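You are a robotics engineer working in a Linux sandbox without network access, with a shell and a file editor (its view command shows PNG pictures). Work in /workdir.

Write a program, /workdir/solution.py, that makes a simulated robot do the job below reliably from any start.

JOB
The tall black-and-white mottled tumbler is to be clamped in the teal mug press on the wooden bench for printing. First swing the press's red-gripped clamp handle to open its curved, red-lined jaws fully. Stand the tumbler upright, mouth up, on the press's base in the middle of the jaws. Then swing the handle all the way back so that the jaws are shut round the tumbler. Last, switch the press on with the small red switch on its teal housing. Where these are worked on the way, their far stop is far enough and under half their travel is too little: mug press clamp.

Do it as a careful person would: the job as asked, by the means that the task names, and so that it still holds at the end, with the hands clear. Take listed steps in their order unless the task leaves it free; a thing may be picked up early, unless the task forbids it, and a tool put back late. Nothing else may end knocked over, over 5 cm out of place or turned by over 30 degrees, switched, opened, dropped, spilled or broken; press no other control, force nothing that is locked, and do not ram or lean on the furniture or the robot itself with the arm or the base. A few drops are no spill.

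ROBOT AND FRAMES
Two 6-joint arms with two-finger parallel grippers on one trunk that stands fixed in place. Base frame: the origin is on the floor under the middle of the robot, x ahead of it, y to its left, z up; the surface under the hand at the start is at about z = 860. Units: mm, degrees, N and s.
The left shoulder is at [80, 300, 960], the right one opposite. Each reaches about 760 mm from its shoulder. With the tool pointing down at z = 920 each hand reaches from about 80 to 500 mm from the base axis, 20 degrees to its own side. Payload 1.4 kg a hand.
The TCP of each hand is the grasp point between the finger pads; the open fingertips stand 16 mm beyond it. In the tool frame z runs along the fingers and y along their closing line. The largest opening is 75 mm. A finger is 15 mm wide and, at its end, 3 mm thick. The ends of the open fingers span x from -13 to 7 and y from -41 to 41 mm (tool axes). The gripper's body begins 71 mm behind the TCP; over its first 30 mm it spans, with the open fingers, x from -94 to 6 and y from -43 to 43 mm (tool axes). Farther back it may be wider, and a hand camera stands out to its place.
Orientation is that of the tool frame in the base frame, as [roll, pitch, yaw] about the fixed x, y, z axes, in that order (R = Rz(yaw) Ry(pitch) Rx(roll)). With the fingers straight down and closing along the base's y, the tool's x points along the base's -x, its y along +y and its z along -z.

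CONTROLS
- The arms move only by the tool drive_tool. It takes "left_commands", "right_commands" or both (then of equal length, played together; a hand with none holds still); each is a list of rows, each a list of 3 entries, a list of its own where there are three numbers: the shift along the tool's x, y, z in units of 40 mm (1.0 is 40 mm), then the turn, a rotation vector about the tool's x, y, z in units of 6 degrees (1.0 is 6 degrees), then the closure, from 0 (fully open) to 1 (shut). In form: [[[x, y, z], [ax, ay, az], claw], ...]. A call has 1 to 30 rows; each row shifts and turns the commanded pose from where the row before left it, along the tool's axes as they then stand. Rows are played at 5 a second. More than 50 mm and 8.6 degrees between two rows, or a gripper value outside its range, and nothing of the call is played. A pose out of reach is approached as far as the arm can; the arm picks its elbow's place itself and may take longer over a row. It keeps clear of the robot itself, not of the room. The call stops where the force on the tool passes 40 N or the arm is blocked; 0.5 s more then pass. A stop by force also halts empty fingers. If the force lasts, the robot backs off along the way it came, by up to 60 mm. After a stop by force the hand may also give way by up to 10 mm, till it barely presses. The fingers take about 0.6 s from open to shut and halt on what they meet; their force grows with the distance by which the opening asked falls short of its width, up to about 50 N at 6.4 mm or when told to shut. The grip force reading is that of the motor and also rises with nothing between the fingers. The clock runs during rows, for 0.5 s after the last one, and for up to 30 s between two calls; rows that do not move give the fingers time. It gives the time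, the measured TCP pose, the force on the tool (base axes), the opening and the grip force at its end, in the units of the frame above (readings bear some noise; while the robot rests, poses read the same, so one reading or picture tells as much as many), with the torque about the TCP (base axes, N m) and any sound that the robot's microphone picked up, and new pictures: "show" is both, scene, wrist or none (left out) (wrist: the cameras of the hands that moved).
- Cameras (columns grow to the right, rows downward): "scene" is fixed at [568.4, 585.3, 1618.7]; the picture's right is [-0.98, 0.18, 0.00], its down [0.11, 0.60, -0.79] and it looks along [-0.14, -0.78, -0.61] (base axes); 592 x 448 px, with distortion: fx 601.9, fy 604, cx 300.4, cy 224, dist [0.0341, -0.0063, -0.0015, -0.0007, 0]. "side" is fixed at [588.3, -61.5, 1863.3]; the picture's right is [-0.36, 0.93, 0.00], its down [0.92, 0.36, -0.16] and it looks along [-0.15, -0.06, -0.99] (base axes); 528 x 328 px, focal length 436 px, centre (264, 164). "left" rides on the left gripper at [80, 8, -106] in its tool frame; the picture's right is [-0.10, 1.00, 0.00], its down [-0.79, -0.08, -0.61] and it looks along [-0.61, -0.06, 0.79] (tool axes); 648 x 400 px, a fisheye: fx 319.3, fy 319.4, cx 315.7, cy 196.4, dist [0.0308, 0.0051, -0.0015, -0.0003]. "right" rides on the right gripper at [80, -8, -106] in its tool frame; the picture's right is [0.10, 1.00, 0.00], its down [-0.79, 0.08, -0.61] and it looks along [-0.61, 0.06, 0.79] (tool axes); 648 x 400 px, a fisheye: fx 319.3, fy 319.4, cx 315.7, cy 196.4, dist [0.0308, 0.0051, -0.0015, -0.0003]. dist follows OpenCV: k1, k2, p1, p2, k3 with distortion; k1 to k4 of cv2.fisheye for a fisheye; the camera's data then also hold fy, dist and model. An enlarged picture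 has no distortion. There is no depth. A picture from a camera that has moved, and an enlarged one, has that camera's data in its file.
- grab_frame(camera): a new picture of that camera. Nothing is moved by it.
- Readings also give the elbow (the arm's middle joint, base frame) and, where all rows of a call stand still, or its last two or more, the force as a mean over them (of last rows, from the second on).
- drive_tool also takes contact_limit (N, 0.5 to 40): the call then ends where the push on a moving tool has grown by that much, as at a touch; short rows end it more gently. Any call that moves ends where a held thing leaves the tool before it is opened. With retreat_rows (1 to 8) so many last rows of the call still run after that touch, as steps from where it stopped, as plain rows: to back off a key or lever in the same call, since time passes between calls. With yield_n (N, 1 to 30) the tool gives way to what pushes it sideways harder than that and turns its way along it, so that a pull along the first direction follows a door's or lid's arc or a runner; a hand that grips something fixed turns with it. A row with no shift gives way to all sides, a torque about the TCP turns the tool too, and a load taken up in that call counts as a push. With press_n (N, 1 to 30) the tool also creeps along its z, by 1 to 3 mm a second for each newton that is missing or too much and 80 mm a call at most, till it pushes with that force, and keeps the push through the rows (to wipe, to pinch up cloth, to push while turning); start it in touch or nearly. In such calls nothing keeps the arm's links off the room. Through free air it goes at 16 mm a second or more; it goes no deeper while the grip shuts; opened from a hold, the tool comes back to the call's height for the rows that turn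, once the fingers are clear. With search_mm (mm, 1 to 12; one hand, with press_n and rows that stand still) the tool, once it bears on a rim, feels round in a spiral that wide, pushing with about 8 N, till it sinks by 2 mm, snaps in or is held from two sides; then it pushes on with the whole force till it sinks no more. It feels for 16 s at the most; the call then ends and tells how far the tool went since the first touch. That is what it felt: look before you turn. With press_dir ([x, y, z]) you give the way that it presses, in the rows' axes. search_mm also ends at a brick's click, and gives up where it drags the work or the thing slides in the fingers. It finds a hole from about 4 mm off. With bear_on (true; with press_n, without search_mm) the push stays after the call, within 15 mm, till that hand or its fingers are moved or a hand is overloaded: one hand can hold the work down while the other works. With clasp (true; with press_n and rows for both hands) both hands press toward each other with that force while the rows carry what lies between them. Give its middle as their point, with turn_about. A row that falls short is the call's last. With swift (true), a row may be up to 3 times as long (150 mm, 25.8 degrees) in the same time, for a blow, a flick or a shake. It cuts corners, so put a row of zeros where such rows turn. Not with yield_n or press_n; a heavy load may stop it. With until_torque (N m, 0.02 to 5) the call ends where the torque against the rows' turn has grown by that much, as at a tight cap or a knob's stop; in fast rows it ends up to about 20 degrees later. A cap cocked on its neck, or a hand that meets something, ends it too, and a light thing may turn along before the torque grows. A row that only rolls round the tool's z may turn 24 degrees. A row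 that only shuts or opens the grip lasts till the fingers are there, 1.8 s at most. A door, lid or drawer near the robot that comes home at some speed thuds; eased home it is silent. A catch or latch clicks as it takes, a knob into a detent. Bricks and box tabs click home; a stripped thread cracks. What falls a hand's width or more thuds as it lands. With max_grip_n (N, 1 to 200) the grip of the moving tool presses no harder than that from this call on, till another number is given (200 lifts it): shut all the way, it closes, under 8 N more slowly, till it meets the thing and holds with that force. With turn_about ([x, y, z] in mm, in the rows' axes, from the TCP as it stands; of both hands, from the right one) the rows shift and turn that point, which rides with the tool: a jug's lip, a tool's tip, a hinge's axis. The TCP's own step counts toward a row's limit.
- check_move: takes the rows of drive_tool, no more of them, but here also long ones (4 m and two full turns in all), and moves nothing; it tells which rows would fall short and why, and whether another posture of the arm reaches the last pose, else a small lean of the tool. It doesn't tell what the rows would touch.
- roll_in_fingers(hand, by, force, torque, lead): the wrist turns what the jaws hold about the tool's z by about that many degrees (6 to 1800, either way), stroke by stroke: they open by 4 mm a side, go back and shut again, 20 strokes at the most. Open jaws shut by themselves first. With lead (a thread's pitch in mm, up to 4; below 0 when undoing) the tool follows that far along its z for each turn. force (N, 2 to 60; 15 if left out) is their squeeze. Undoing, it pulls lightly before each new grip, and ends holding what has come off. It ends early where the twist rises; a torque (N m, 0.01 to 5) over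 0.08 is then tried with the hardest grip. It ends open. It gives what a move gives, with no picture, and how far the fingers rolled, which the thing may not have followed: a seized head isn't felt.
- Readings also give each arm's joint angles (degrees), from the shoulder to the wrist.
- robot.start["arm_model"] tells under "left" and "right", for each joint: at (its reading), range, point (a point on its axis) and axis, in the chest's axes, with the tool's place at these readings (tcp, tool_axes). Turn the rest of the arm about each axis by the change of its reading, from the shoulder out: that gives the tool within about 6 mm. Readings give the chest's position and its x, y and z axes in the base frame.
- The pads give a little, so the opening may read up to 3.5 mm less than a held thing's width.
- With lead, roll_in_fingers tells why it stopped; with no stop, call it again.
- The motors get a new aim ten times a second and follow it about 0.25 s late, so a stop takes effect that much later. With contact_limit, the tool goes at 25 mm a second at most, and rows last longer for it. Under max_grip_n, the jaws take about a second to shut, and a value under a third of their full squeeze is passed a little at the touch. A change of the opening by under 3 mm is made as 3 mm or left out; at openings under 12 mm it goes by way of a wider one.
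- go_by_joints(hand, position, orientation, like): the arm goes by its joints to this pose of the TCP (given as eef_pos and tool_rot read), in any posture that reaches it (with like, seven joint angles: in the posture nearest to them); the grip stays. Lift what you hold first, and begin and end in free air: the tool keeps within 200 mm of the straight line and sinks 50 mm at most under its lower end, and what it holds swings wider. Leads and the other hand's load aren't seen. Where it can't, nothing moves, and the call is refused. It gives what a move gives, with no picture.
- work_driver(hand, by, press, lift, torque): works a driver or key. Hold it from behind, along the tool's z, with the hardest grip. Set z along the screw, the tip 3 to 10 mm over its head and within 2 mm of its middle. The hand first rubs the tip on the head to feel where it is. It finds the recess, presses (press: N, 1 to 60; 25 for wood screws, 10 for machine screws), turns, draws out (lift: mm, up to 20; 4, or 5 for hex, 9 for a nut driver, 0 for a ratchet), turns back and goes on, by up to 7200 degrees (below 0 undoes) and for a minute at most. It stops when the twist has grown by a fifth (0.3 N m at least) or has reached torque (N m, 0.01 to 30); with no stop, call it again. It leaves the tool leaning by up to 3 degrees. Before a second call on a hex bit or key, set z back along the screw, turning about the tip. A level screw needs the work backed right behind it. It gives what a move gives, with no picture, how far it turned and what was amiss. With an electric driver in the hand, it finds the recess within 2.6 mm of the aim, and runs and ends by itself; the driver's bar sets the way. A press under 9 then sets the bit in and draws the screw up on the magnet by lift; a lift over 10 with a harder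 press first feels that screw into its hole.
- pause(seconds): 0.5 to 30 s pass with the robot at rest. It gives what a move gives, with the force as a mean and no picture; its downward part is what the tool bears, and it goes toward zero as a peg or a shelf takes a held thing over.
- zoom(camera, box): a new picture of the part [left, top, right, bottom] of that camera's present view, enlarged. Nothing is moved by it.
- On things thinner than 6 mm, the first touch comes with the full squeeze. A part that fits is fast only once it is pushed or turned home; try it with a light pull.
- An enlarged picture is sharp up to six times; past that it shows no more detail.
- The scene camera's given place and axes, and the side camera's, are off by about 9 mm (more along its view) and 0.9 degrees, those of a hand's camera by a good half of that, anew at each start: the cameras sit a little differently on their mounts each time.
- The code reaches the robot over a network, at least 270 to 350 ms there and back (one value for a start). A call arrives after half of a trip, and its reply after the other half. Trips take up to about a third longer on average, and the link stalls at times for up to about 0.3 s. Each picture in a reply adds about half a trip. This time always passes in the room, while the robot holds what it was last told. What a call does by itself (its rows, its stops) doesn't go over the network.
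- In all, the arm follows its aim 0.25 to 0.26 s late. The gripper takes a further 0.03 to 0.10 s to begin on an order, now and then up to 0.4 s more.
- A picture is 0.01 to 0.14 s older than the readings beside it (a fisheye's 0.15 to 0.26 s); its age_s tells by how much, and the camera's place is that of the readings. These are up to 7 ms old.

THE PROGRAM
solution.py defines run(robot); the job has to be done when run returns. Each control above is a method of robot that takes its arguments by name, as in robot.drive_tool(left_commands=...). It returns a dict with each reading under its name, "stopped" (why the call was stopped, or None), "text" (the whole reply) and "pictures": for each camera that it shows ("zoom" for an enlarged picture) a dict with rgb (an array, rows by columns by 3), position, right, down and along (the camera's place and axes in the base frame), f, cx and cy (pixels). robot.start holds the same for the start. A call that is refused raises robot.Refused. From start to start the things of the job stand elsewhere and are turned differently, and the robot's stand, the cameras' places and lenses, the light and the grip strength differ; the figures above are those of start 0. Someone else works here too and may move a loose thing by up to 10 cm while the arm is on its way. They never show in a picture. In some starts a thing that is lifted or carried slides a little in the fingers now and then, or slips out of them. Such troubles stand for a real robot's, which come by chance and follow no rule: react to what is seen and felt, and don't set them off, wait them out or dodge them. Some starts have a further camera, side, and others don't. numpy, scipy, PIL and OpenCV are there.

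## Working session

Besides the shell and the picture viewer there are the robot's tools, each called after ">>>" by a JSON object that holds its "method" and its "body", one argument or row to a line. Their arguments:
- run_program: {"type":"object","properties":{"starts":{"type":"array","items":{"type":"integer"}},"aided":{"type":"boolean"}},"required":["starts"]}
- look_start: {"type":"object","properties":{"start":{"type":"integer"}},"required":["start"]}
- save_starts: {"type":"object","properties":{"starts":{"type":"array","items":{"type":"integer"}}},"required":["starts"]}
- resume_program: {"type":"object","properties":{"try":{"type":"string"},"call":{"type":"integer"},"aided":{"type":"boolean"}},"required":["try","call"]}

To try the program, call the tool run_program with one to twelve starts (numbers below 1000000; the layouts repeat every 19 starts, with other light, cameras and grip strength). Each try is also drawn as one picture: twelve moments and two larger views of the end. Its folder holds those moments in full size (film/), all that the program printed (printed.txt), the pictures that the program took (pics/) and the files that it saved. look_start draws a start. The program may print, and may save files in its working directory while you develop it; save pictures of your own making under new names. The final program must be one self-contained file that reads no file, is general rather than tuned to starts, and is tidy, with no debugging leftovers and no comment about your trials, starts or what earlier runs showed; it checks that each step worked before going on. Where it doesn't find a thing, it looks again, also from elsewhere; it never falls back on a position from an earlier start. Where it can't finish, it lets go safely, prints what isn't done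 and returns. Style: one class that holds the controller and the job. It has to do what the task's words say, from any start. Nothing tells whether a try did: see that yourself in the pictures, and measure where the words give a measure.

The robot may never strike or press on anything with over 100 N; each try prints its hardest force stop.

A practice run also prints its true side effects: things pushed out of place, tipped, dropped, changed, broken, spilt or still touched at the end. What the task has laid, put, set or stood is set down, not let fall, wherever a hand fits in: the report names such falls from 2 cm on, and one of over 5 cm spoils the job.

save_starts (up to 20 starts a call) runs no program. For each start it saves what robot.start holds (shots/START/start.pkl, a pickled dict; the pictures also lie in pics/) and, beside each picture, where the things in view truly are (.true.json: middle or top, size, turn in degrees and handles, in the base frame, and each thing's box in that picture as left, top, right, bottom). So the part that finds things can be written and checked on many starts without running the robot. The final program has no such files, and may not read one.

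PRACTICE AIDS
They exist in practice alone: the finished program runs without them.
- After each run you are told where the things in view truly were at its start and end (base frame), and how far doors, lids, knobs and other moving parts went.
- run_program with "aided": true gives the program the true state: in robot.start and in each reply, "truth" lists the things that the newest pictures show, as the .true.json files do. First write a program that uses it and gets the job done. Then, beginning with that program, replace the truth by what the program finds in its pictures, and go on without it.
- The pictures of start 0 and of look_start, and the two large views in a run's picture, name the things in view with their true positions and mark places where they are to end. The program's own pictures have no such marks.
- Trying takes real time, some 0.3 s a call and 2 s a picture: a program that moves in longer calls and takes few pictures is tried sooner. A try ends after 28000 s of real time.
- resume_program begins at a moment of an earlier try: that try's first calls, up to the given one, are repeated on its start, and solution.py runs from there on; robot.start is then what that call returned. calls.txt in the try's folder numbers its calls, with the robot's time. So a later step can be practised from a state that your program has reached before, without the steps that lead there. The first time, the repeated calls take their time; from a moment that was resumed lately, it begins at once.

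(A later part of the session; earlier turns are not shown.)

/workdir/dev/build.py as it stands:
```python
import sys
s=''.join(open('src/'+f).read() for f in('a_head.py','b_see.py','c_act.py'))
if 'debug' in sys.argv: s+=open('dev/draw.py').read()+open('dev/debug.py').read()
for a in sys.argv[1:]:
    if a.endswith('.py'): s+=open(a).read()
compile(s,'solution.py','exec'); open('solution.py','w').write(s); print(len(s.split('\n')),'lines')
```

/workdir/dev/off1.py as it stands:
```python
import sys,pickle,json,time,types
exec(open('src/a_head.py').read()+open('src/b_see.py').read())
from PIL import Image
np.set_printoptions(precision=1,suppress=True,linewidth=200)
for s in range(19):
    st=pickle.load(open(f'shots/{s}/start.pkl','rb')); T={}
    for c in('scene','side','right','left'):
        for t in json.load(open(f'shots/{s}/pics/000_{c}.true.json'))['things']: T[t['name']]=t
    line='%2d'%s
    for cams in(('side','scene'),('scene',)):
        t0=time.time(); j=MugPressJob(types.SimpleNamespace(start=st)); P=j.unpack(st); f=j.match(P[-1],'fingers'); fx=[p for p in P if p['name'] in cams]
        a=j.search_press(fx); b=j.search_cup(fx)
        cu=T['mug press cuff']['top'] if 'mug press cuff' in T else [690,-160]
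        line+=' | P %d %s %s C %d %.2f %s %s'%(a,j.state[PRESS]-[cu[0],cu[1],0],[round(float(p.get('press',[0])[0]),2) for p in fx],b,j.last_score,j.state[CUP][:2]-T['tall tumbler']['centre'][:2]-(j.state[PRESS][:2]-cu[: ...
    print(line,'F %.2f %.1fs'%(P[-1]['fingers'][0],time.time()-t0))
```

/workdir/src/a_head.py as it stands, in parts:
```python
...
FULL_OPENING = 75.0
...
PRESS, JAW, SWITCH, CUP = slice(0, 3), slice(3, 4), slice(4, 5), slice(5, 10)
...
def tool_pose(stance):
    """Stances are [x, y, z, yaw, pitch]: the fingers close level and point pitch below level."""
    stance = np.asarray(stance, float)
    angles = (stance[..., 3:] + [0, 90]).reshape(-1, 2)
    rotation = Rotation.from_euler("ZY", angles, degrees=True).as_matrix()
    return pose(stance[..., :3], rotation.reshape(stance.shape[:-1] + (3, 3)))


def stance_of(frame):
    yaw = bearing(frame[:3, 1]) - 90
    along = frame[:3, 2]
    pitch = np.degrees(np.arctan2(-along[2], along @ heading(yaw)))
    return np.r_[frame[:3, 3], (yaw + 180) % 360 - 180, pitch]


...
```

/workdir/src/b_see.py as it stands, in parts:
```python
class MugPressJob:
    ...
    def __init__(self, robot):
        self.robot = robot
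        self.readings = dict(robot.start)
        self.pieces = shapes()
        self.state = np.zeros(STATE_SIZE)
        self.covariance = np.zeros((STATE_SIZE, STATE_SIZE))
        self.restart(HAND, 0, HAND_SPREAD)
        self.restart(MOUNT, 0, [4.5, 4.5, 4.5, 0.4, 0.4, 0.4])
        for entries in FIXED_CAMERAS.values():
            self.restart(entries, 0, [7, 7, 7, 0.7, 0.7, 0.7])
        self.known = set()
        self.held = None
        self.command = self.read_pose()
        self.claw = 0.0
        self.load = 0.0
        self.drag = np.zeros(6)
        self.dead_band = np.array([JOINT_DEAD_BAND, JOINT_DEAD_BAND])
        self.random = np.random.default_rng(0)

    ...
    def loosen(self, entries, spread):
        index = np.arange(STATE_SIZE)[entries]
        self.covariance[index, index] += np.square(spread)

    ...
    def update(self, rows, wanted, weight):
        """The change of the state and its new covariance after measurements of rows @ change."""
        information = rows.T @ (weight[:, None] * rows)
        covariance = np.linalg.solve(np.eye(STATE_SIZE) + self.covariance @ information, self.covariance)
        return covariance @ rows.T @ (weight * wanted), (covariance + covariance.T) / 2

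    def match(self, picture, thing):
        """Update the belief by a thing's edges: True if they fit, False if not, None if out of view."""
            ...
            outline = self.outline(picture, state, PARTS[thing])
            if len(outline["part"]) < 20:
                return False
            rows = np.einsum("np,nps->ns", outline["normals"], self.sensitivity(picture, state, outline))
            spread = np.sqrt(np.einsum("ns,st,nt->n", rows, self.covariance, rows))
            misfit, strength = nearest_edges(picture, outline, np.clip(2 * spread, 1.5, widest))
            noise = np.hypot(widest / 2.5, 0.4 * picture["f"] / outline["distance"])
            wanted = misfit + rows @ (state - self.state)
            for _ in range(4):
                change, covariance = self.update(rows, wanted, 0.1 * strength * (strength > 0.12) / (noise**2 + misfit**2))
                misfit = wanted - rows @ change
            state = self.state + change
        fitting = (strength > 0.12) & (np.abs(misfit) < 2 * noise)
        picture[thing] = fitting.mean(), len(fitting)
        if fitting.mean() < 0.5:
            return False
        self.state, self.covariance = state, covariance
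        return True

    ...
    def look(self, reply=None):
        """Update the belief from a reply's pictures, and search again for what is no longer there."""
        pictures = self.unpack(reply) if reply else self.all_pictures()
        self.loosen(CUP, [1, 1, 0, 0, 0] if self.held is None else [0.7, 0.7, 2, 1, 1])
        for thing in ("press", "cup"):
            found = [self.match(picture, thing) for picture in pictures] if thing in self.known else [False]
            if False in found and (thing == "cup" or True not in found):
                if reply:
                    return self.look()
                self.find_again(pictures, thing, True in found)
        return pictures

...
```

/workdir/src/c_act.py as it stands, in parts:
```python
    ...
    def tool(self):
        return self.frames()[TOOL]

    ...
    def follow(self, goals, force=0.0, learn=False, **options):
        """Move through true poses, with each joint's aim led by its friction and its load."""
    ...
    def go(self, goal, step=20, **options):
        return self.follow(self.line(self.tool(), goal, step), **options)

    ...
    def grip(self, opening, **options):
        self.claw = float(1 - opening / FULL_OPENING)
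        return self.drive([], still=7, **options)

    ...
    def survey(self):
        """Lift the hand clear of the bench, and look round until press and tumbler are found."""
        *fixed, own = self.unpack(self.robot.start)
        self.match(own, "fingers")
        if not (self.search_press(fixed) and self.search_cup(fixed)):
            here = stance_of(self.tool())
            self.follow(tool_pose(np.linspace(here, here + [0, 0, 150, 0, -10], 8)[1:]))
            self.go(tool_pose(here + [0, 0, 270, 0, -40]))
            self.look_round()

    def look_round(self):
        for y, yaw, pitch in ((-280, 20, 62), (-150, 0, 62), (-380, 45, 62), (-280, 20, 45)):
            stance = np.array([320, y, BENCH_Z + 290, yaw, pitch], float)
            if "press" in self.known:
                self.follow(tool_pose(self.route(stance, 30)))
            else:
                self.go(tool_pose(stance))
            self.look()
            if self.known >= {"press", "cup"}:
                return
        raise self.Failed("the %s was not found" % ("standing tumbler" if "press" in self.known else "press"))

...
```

View /tmp/a.png

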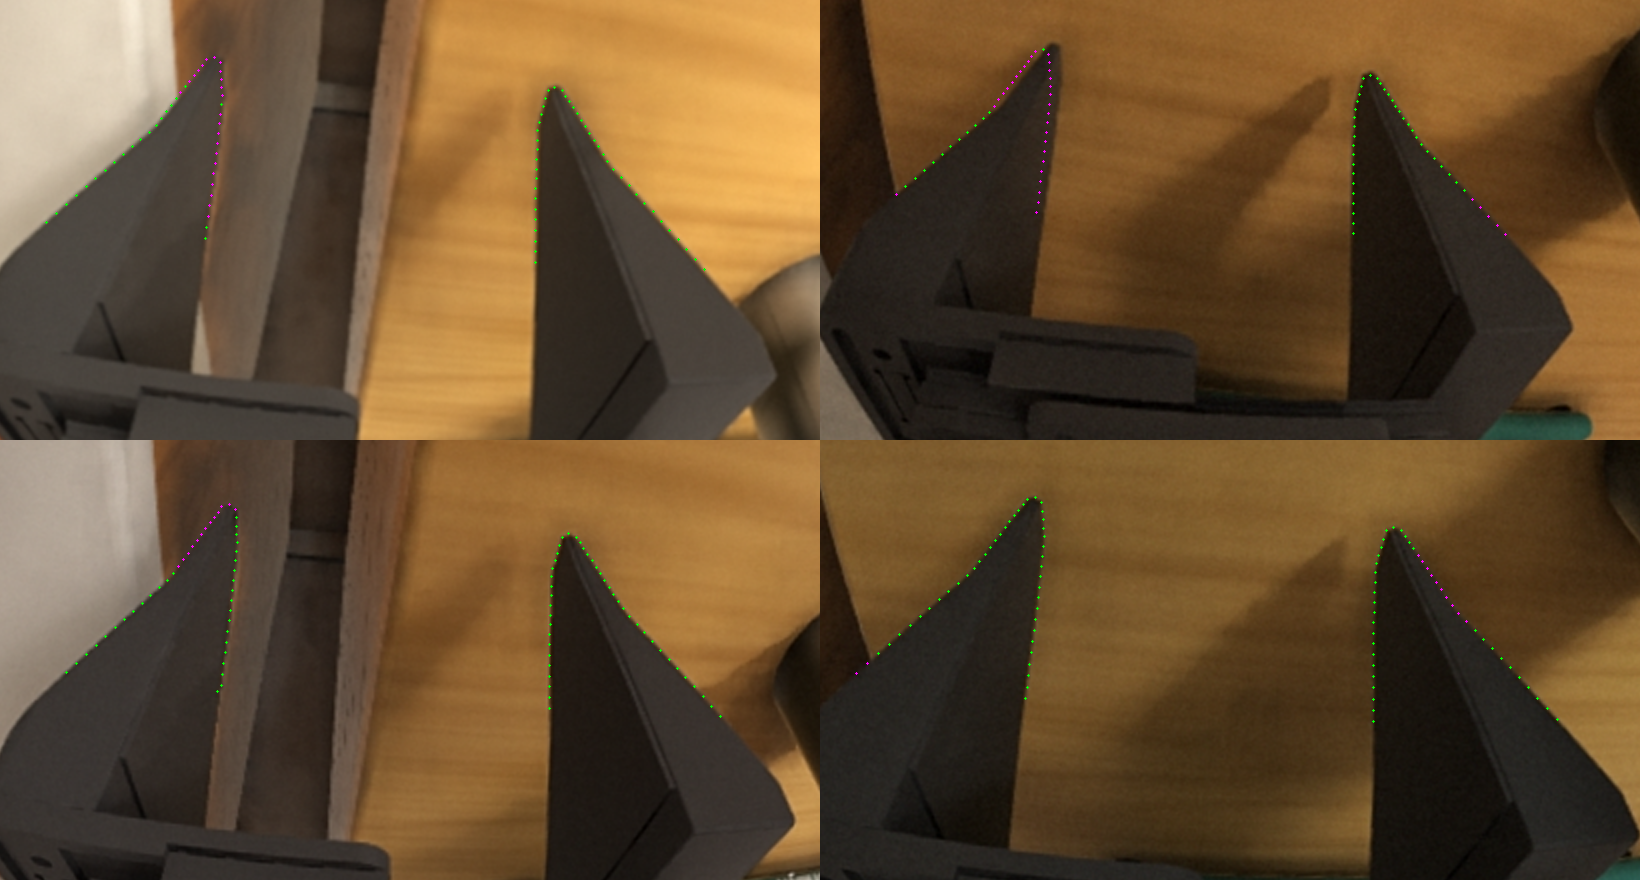

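```bash
cd /workdir; python - <<'E'
s=open('src/b_see.py').read()
s=s.replace('''            for _ in range(4):
                change, covariance = self.update(rows, wanted, 0.1 * strength * (strength > 0.12) / (noise**2 + misfit**2))
''','''            # Neighbouring points err alike, so the last round, which sets the covariance, trusts them less.
            trust = (0.1 if widest < 2 else 0.6) * strength * (strength > 0.12)
            for _ in range(4):
                change, covariance = self.update(rows, wanted, trust / (noise**2 + misfit**2))
''')
s=s.replace("if fitting.mean() < 0.5:","if fitting.mean() < (0.75 if thing == \"fingers\" else 0.5):")
s=s.replace('''        self.loosen(CUP, [1, 1, 0, 0, 0] if self.held is None else [0.7, 0.7, 2, 1, 1])
''','''        self.loosen(CUP, [1, 1, 0, 0, 0] if self.held is None else [0.7, 0.7, 2, 1, 1])
        if self.finger_views < 3 and self.claw < 0.5:
            self.finger_views += bool(self.match(pictures[-1], "fingers"))
''')
s=s.replace("        self.held = None\n        self.command","        self.finger_views = 0\n        self.held = None\n        self.command")
open('src/b_see.py','w').write(s)
s=open('src/c_act.py').read()
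s=s.replace('''            here = stance_of(self.tool())
            self.follow(tool_pose(np.linspace(here, here + [0, 0, 150, 0, -10], 8)[1:]))
            self.go(tool_pose(here + [0, 0, 270, 0, -40]))
''','''            self.grip(10)
            self.go(tool_pose(stance_of(self.tool()) + [42, 0, 280, 0, -44]))
            self.grip(FULL_OPENING)
''')
s=s.replace("((-280, 20, 62), (-150, 0, 62), (-380, 45, 62), (-280, 20, 45))","((-320, 20, 52), (-150, 10, 52), (-420, 20, 50), (-280, 20, 35))")
open('src/c_act.py','w').write(s)
E
python dev/off3.py | cut -c1-32 | paste - - - ; python dev/off1.py | awk '{print}' | cut -c1-200 | grep -E '^( 2| 6|13|17| 9|11)'; python dev/build.py debug
```

```text
0 fingers 1.00 [-5. -1. -3.] Tru	1 fingers 0.77 [3. 2. 2.] True y	2 fingers 0.90 [  8.  -0. -10.] 
3 fingers 0.99 [ 4.  1. -1.] Tru	4 fingers 0.97 [-1. -5. -8.] Tru	5 fingers 0.85 [ 3. -2.  3.] Tru
6 fingers 0.86 [-1.  2.  6.] Tru	7 fingers 0.99 [ 5. -3.  0.] Tru	8 fingers 0.99 [ 1. -4.  4.] Tru
9 fingers 0.97 [4. 3. 1.] True y	10 fingers 0.87 [-2.  1.  7.] Tr	11 fingers 0.94 [-5.  1.  5.] Tr
12 fingers 0.97 [-2.  5.  7.] Tr	13 fingers 1.00 [-2.  1. -4.] Tr	14 fingers 0.98 [ 3. -2.  3.] Tr
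15 fingers 1.00 [-2.  1.  1.] Tr	16 fingers 0.88 [ 9. -3.  2.] Tr	17 fingers 1.00 [ 2.  1. -4.] Tr
18 fingers 0.98 [-4.  3. 10.] Tr	[ -10.  -46. -198.  183.  -42.  	
 2 | P 1 [ 5.9  0.7 -0.6] [0.81, 0.81] C 1 1.35 [-0.2  1.9] [0.96, 0.57] | P 1 [ 5.8  0.9 -1. ] [0.81] C 0 0.42 [318.7 278.6] [0.22] F 0.90 0.6s
 6 | P 1 [ 6.8 -0.2  0.3] [0.79, 0.9] C 1 1.80 [ 0.3 -3.1] [0.95, 0.77] | P 1 [-1.2 -2.7  0. ] [0.9] C 1 0.75 [ -2.1 -11.9] [0.88] F 0.86 0.6s
 9 | P 1 [ 0.1  1.7 -0.2] [0.87, 0.84] C 1 0.89 [-1.2 -1.2] [0.82, 0.0] | P 1 [ 4.5  2.5 -0.5] [0.83] C 0 0.52 [-110.  455.] [0.31] F 0.97 0.6s
11 | P 1 [-3.9  1.3  0.2] [0.85, 0.82] C 1 1.49 [-1.2 -1.5] [0.86, 0.86] | P 1 [-12.2   1.5   0.8] [0.82] C 0 0.47 [ -12.3 -182. ] [0.0] F 0.94 0.6s
13 | P 1 [-11.5   5.1   0.1] [0.81, 0.82] C 1 1.77 [-3.   1.2] [0.61, 0.7] | P 1 [-21.1   5.   -0.3] [0.82] C 1 0.90 [-1.9 -0.6] [0.83] F 1.00 0.6s
17 | P 1 [-5.3  5.1 -0.3] [0.61, 0.86] C 1 2.11 [-1.3 -5.6] [0.84, 0.41] | P 1 [-7.2 -2.5 -0.7] [0.87] C 1 0.95 [-0.8  3.9] [0.63] F 1.00 0.7s
1178 lines
```

>>> {"method": "run_program", "body": {
  "starts": [12],
  "aided": true
}}

```text
start 12: the program ran to its end; ended at 366 s after 166 calls; force stops 0; side effects: none; picture: runs/008_start12/film.png
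truly, at the start (base frame, mm): mug press clamp middle [613.0, -125.0, 928.0], turned to 0.0 degrees (shut 0.0, open 40.0); tall tumbler middle [393.0, -64.0, 965.0], turned 149.0 degrees; mug press cuff top [640.0, -160.0, 882.0], turned -90.0 degrees; mug press power switch middle [560.0, -288.0, 912.0], turned to -0.0 degrees (shut 0.0, open 44.0); jar candle middle [497.0, 412.0, 900.0], turned -12.0 degrees; craft paint bottle middle [585.0, 370.0, 907.0], turned -160.0 degrees; badge blank middle [440.0, 100.0, 864.0], turned 90.0 degrees; craft bench column 3 top drawer middle [542.0, 275.0, 706.0], slid to 0.0 (shut 0.0, open 410.0); badge blank middle [515.0, 100.0, 864.0], turned 90.0 degrees; craft bench column 4 top drawer middle [547.0, -171.0, 727.0], slid to 0.0 (shut 0.0, open 410.0); badge press middle [635.0, 230.0, 922.0], turned -90.0 degrees; mug press middle [660.0, -200.0, 935.0], turned -90.0 degrees; badge blank middle [590.0, 100.0, 864.0], turned 90.0 degrees; twine spool middle [667.0, 389.0, 890.0], turned -154.0 degrees; tag engraver start button middle [564.0, 550.0, 913.0], slid to -0.0 (shut 0.0, open 3.0); pet tag middle [430.0, 660.0, 861.0], turned -90.0 degrees
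truly, at the end (base frame, mm): mug press clamp middle [613.0, -126.0, 928.0], turned to 0.0 degrees (shut 0.0, open 40.0); tall tumbler middle [641.0, -165.0, 987.0], turned 127.0 degrees; mug press cuff top [640.0, -160.0, 882.0], turned -90.0 degrees; mug press power switch middle [560.0, -288.0, 912.0], turned to 0.3 degrees (shut 0.0, open 44.0); jar candle middle [497.0, 412.0, 900.0], turned -12.0 degrees; mug press middle [660.0, -200.0, 935.0], turned -90.0 degrees; craft paint bottle middle [585.0, 370.0, 907.0], turned -160.0 degrees; badge blank middle [440.0, 100.0, 864.0], turned 90.0 degrees; craft bench column 3 top drawer middle [542.0, 275.0, 706.0], slid to 0.0 (shut 0.0, open 410.0); badge blank middle [515.0, 100.0, 864.0], turned 90.0 degrees; craft bench column 4 top drawer middle [547.0, -171.0, 727.0], slid to 0.0 (shut 0.0, open 410.0); badge press middle [635.0, 230.0, 922.0], turned -90.0 degrees; badge blank middle [590.0, 100.0, 864.0], turned 90.0 degrees; twine spool middle [667.0, 389.0, 890.0], turned -154.0 degrees; tag engraver start button middle [564.0, 550.0, 913.0], slid to -0.0 (shut 0.0, open 3.0); cat treat box middle [592.0, -626.0, 925.0], turned 106.0 degrees
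truly, parts that move: mug press clamp turns from 0 (shut) to 40 (open) degrees: 0 at the start, 0 to 40 on the way, 0 at the end; mug press power switch turns from 0 (shut) to 44 (open) degrees: -0 at the start, -0 to 0.8 on the way, 0.3 at the end; craft bench column 3 top drawer slides from 0 (shut) to 410 (open) mm: 0 at the start, 0 to 0 on the way, 0 at the end; craft bench column 4 top drawer slides from 0 (shut) to 410 (open) mm: 0 at the start, 0 to 0 on the way, 0 at the end; tag engraver start button slides from 0 (shut) to 3 (open) mm: -0 at the start, -0 to -0 on the way, -0 at the end; badge press lever turns from 0 (shut) to 65 (open) degrees: -0 at the start, -0 to -0 on the way, -0 at the end
Stopped: the switch did not go on. Not done: switch the press on; take the hand clear.
t 365.5 pics 111
```

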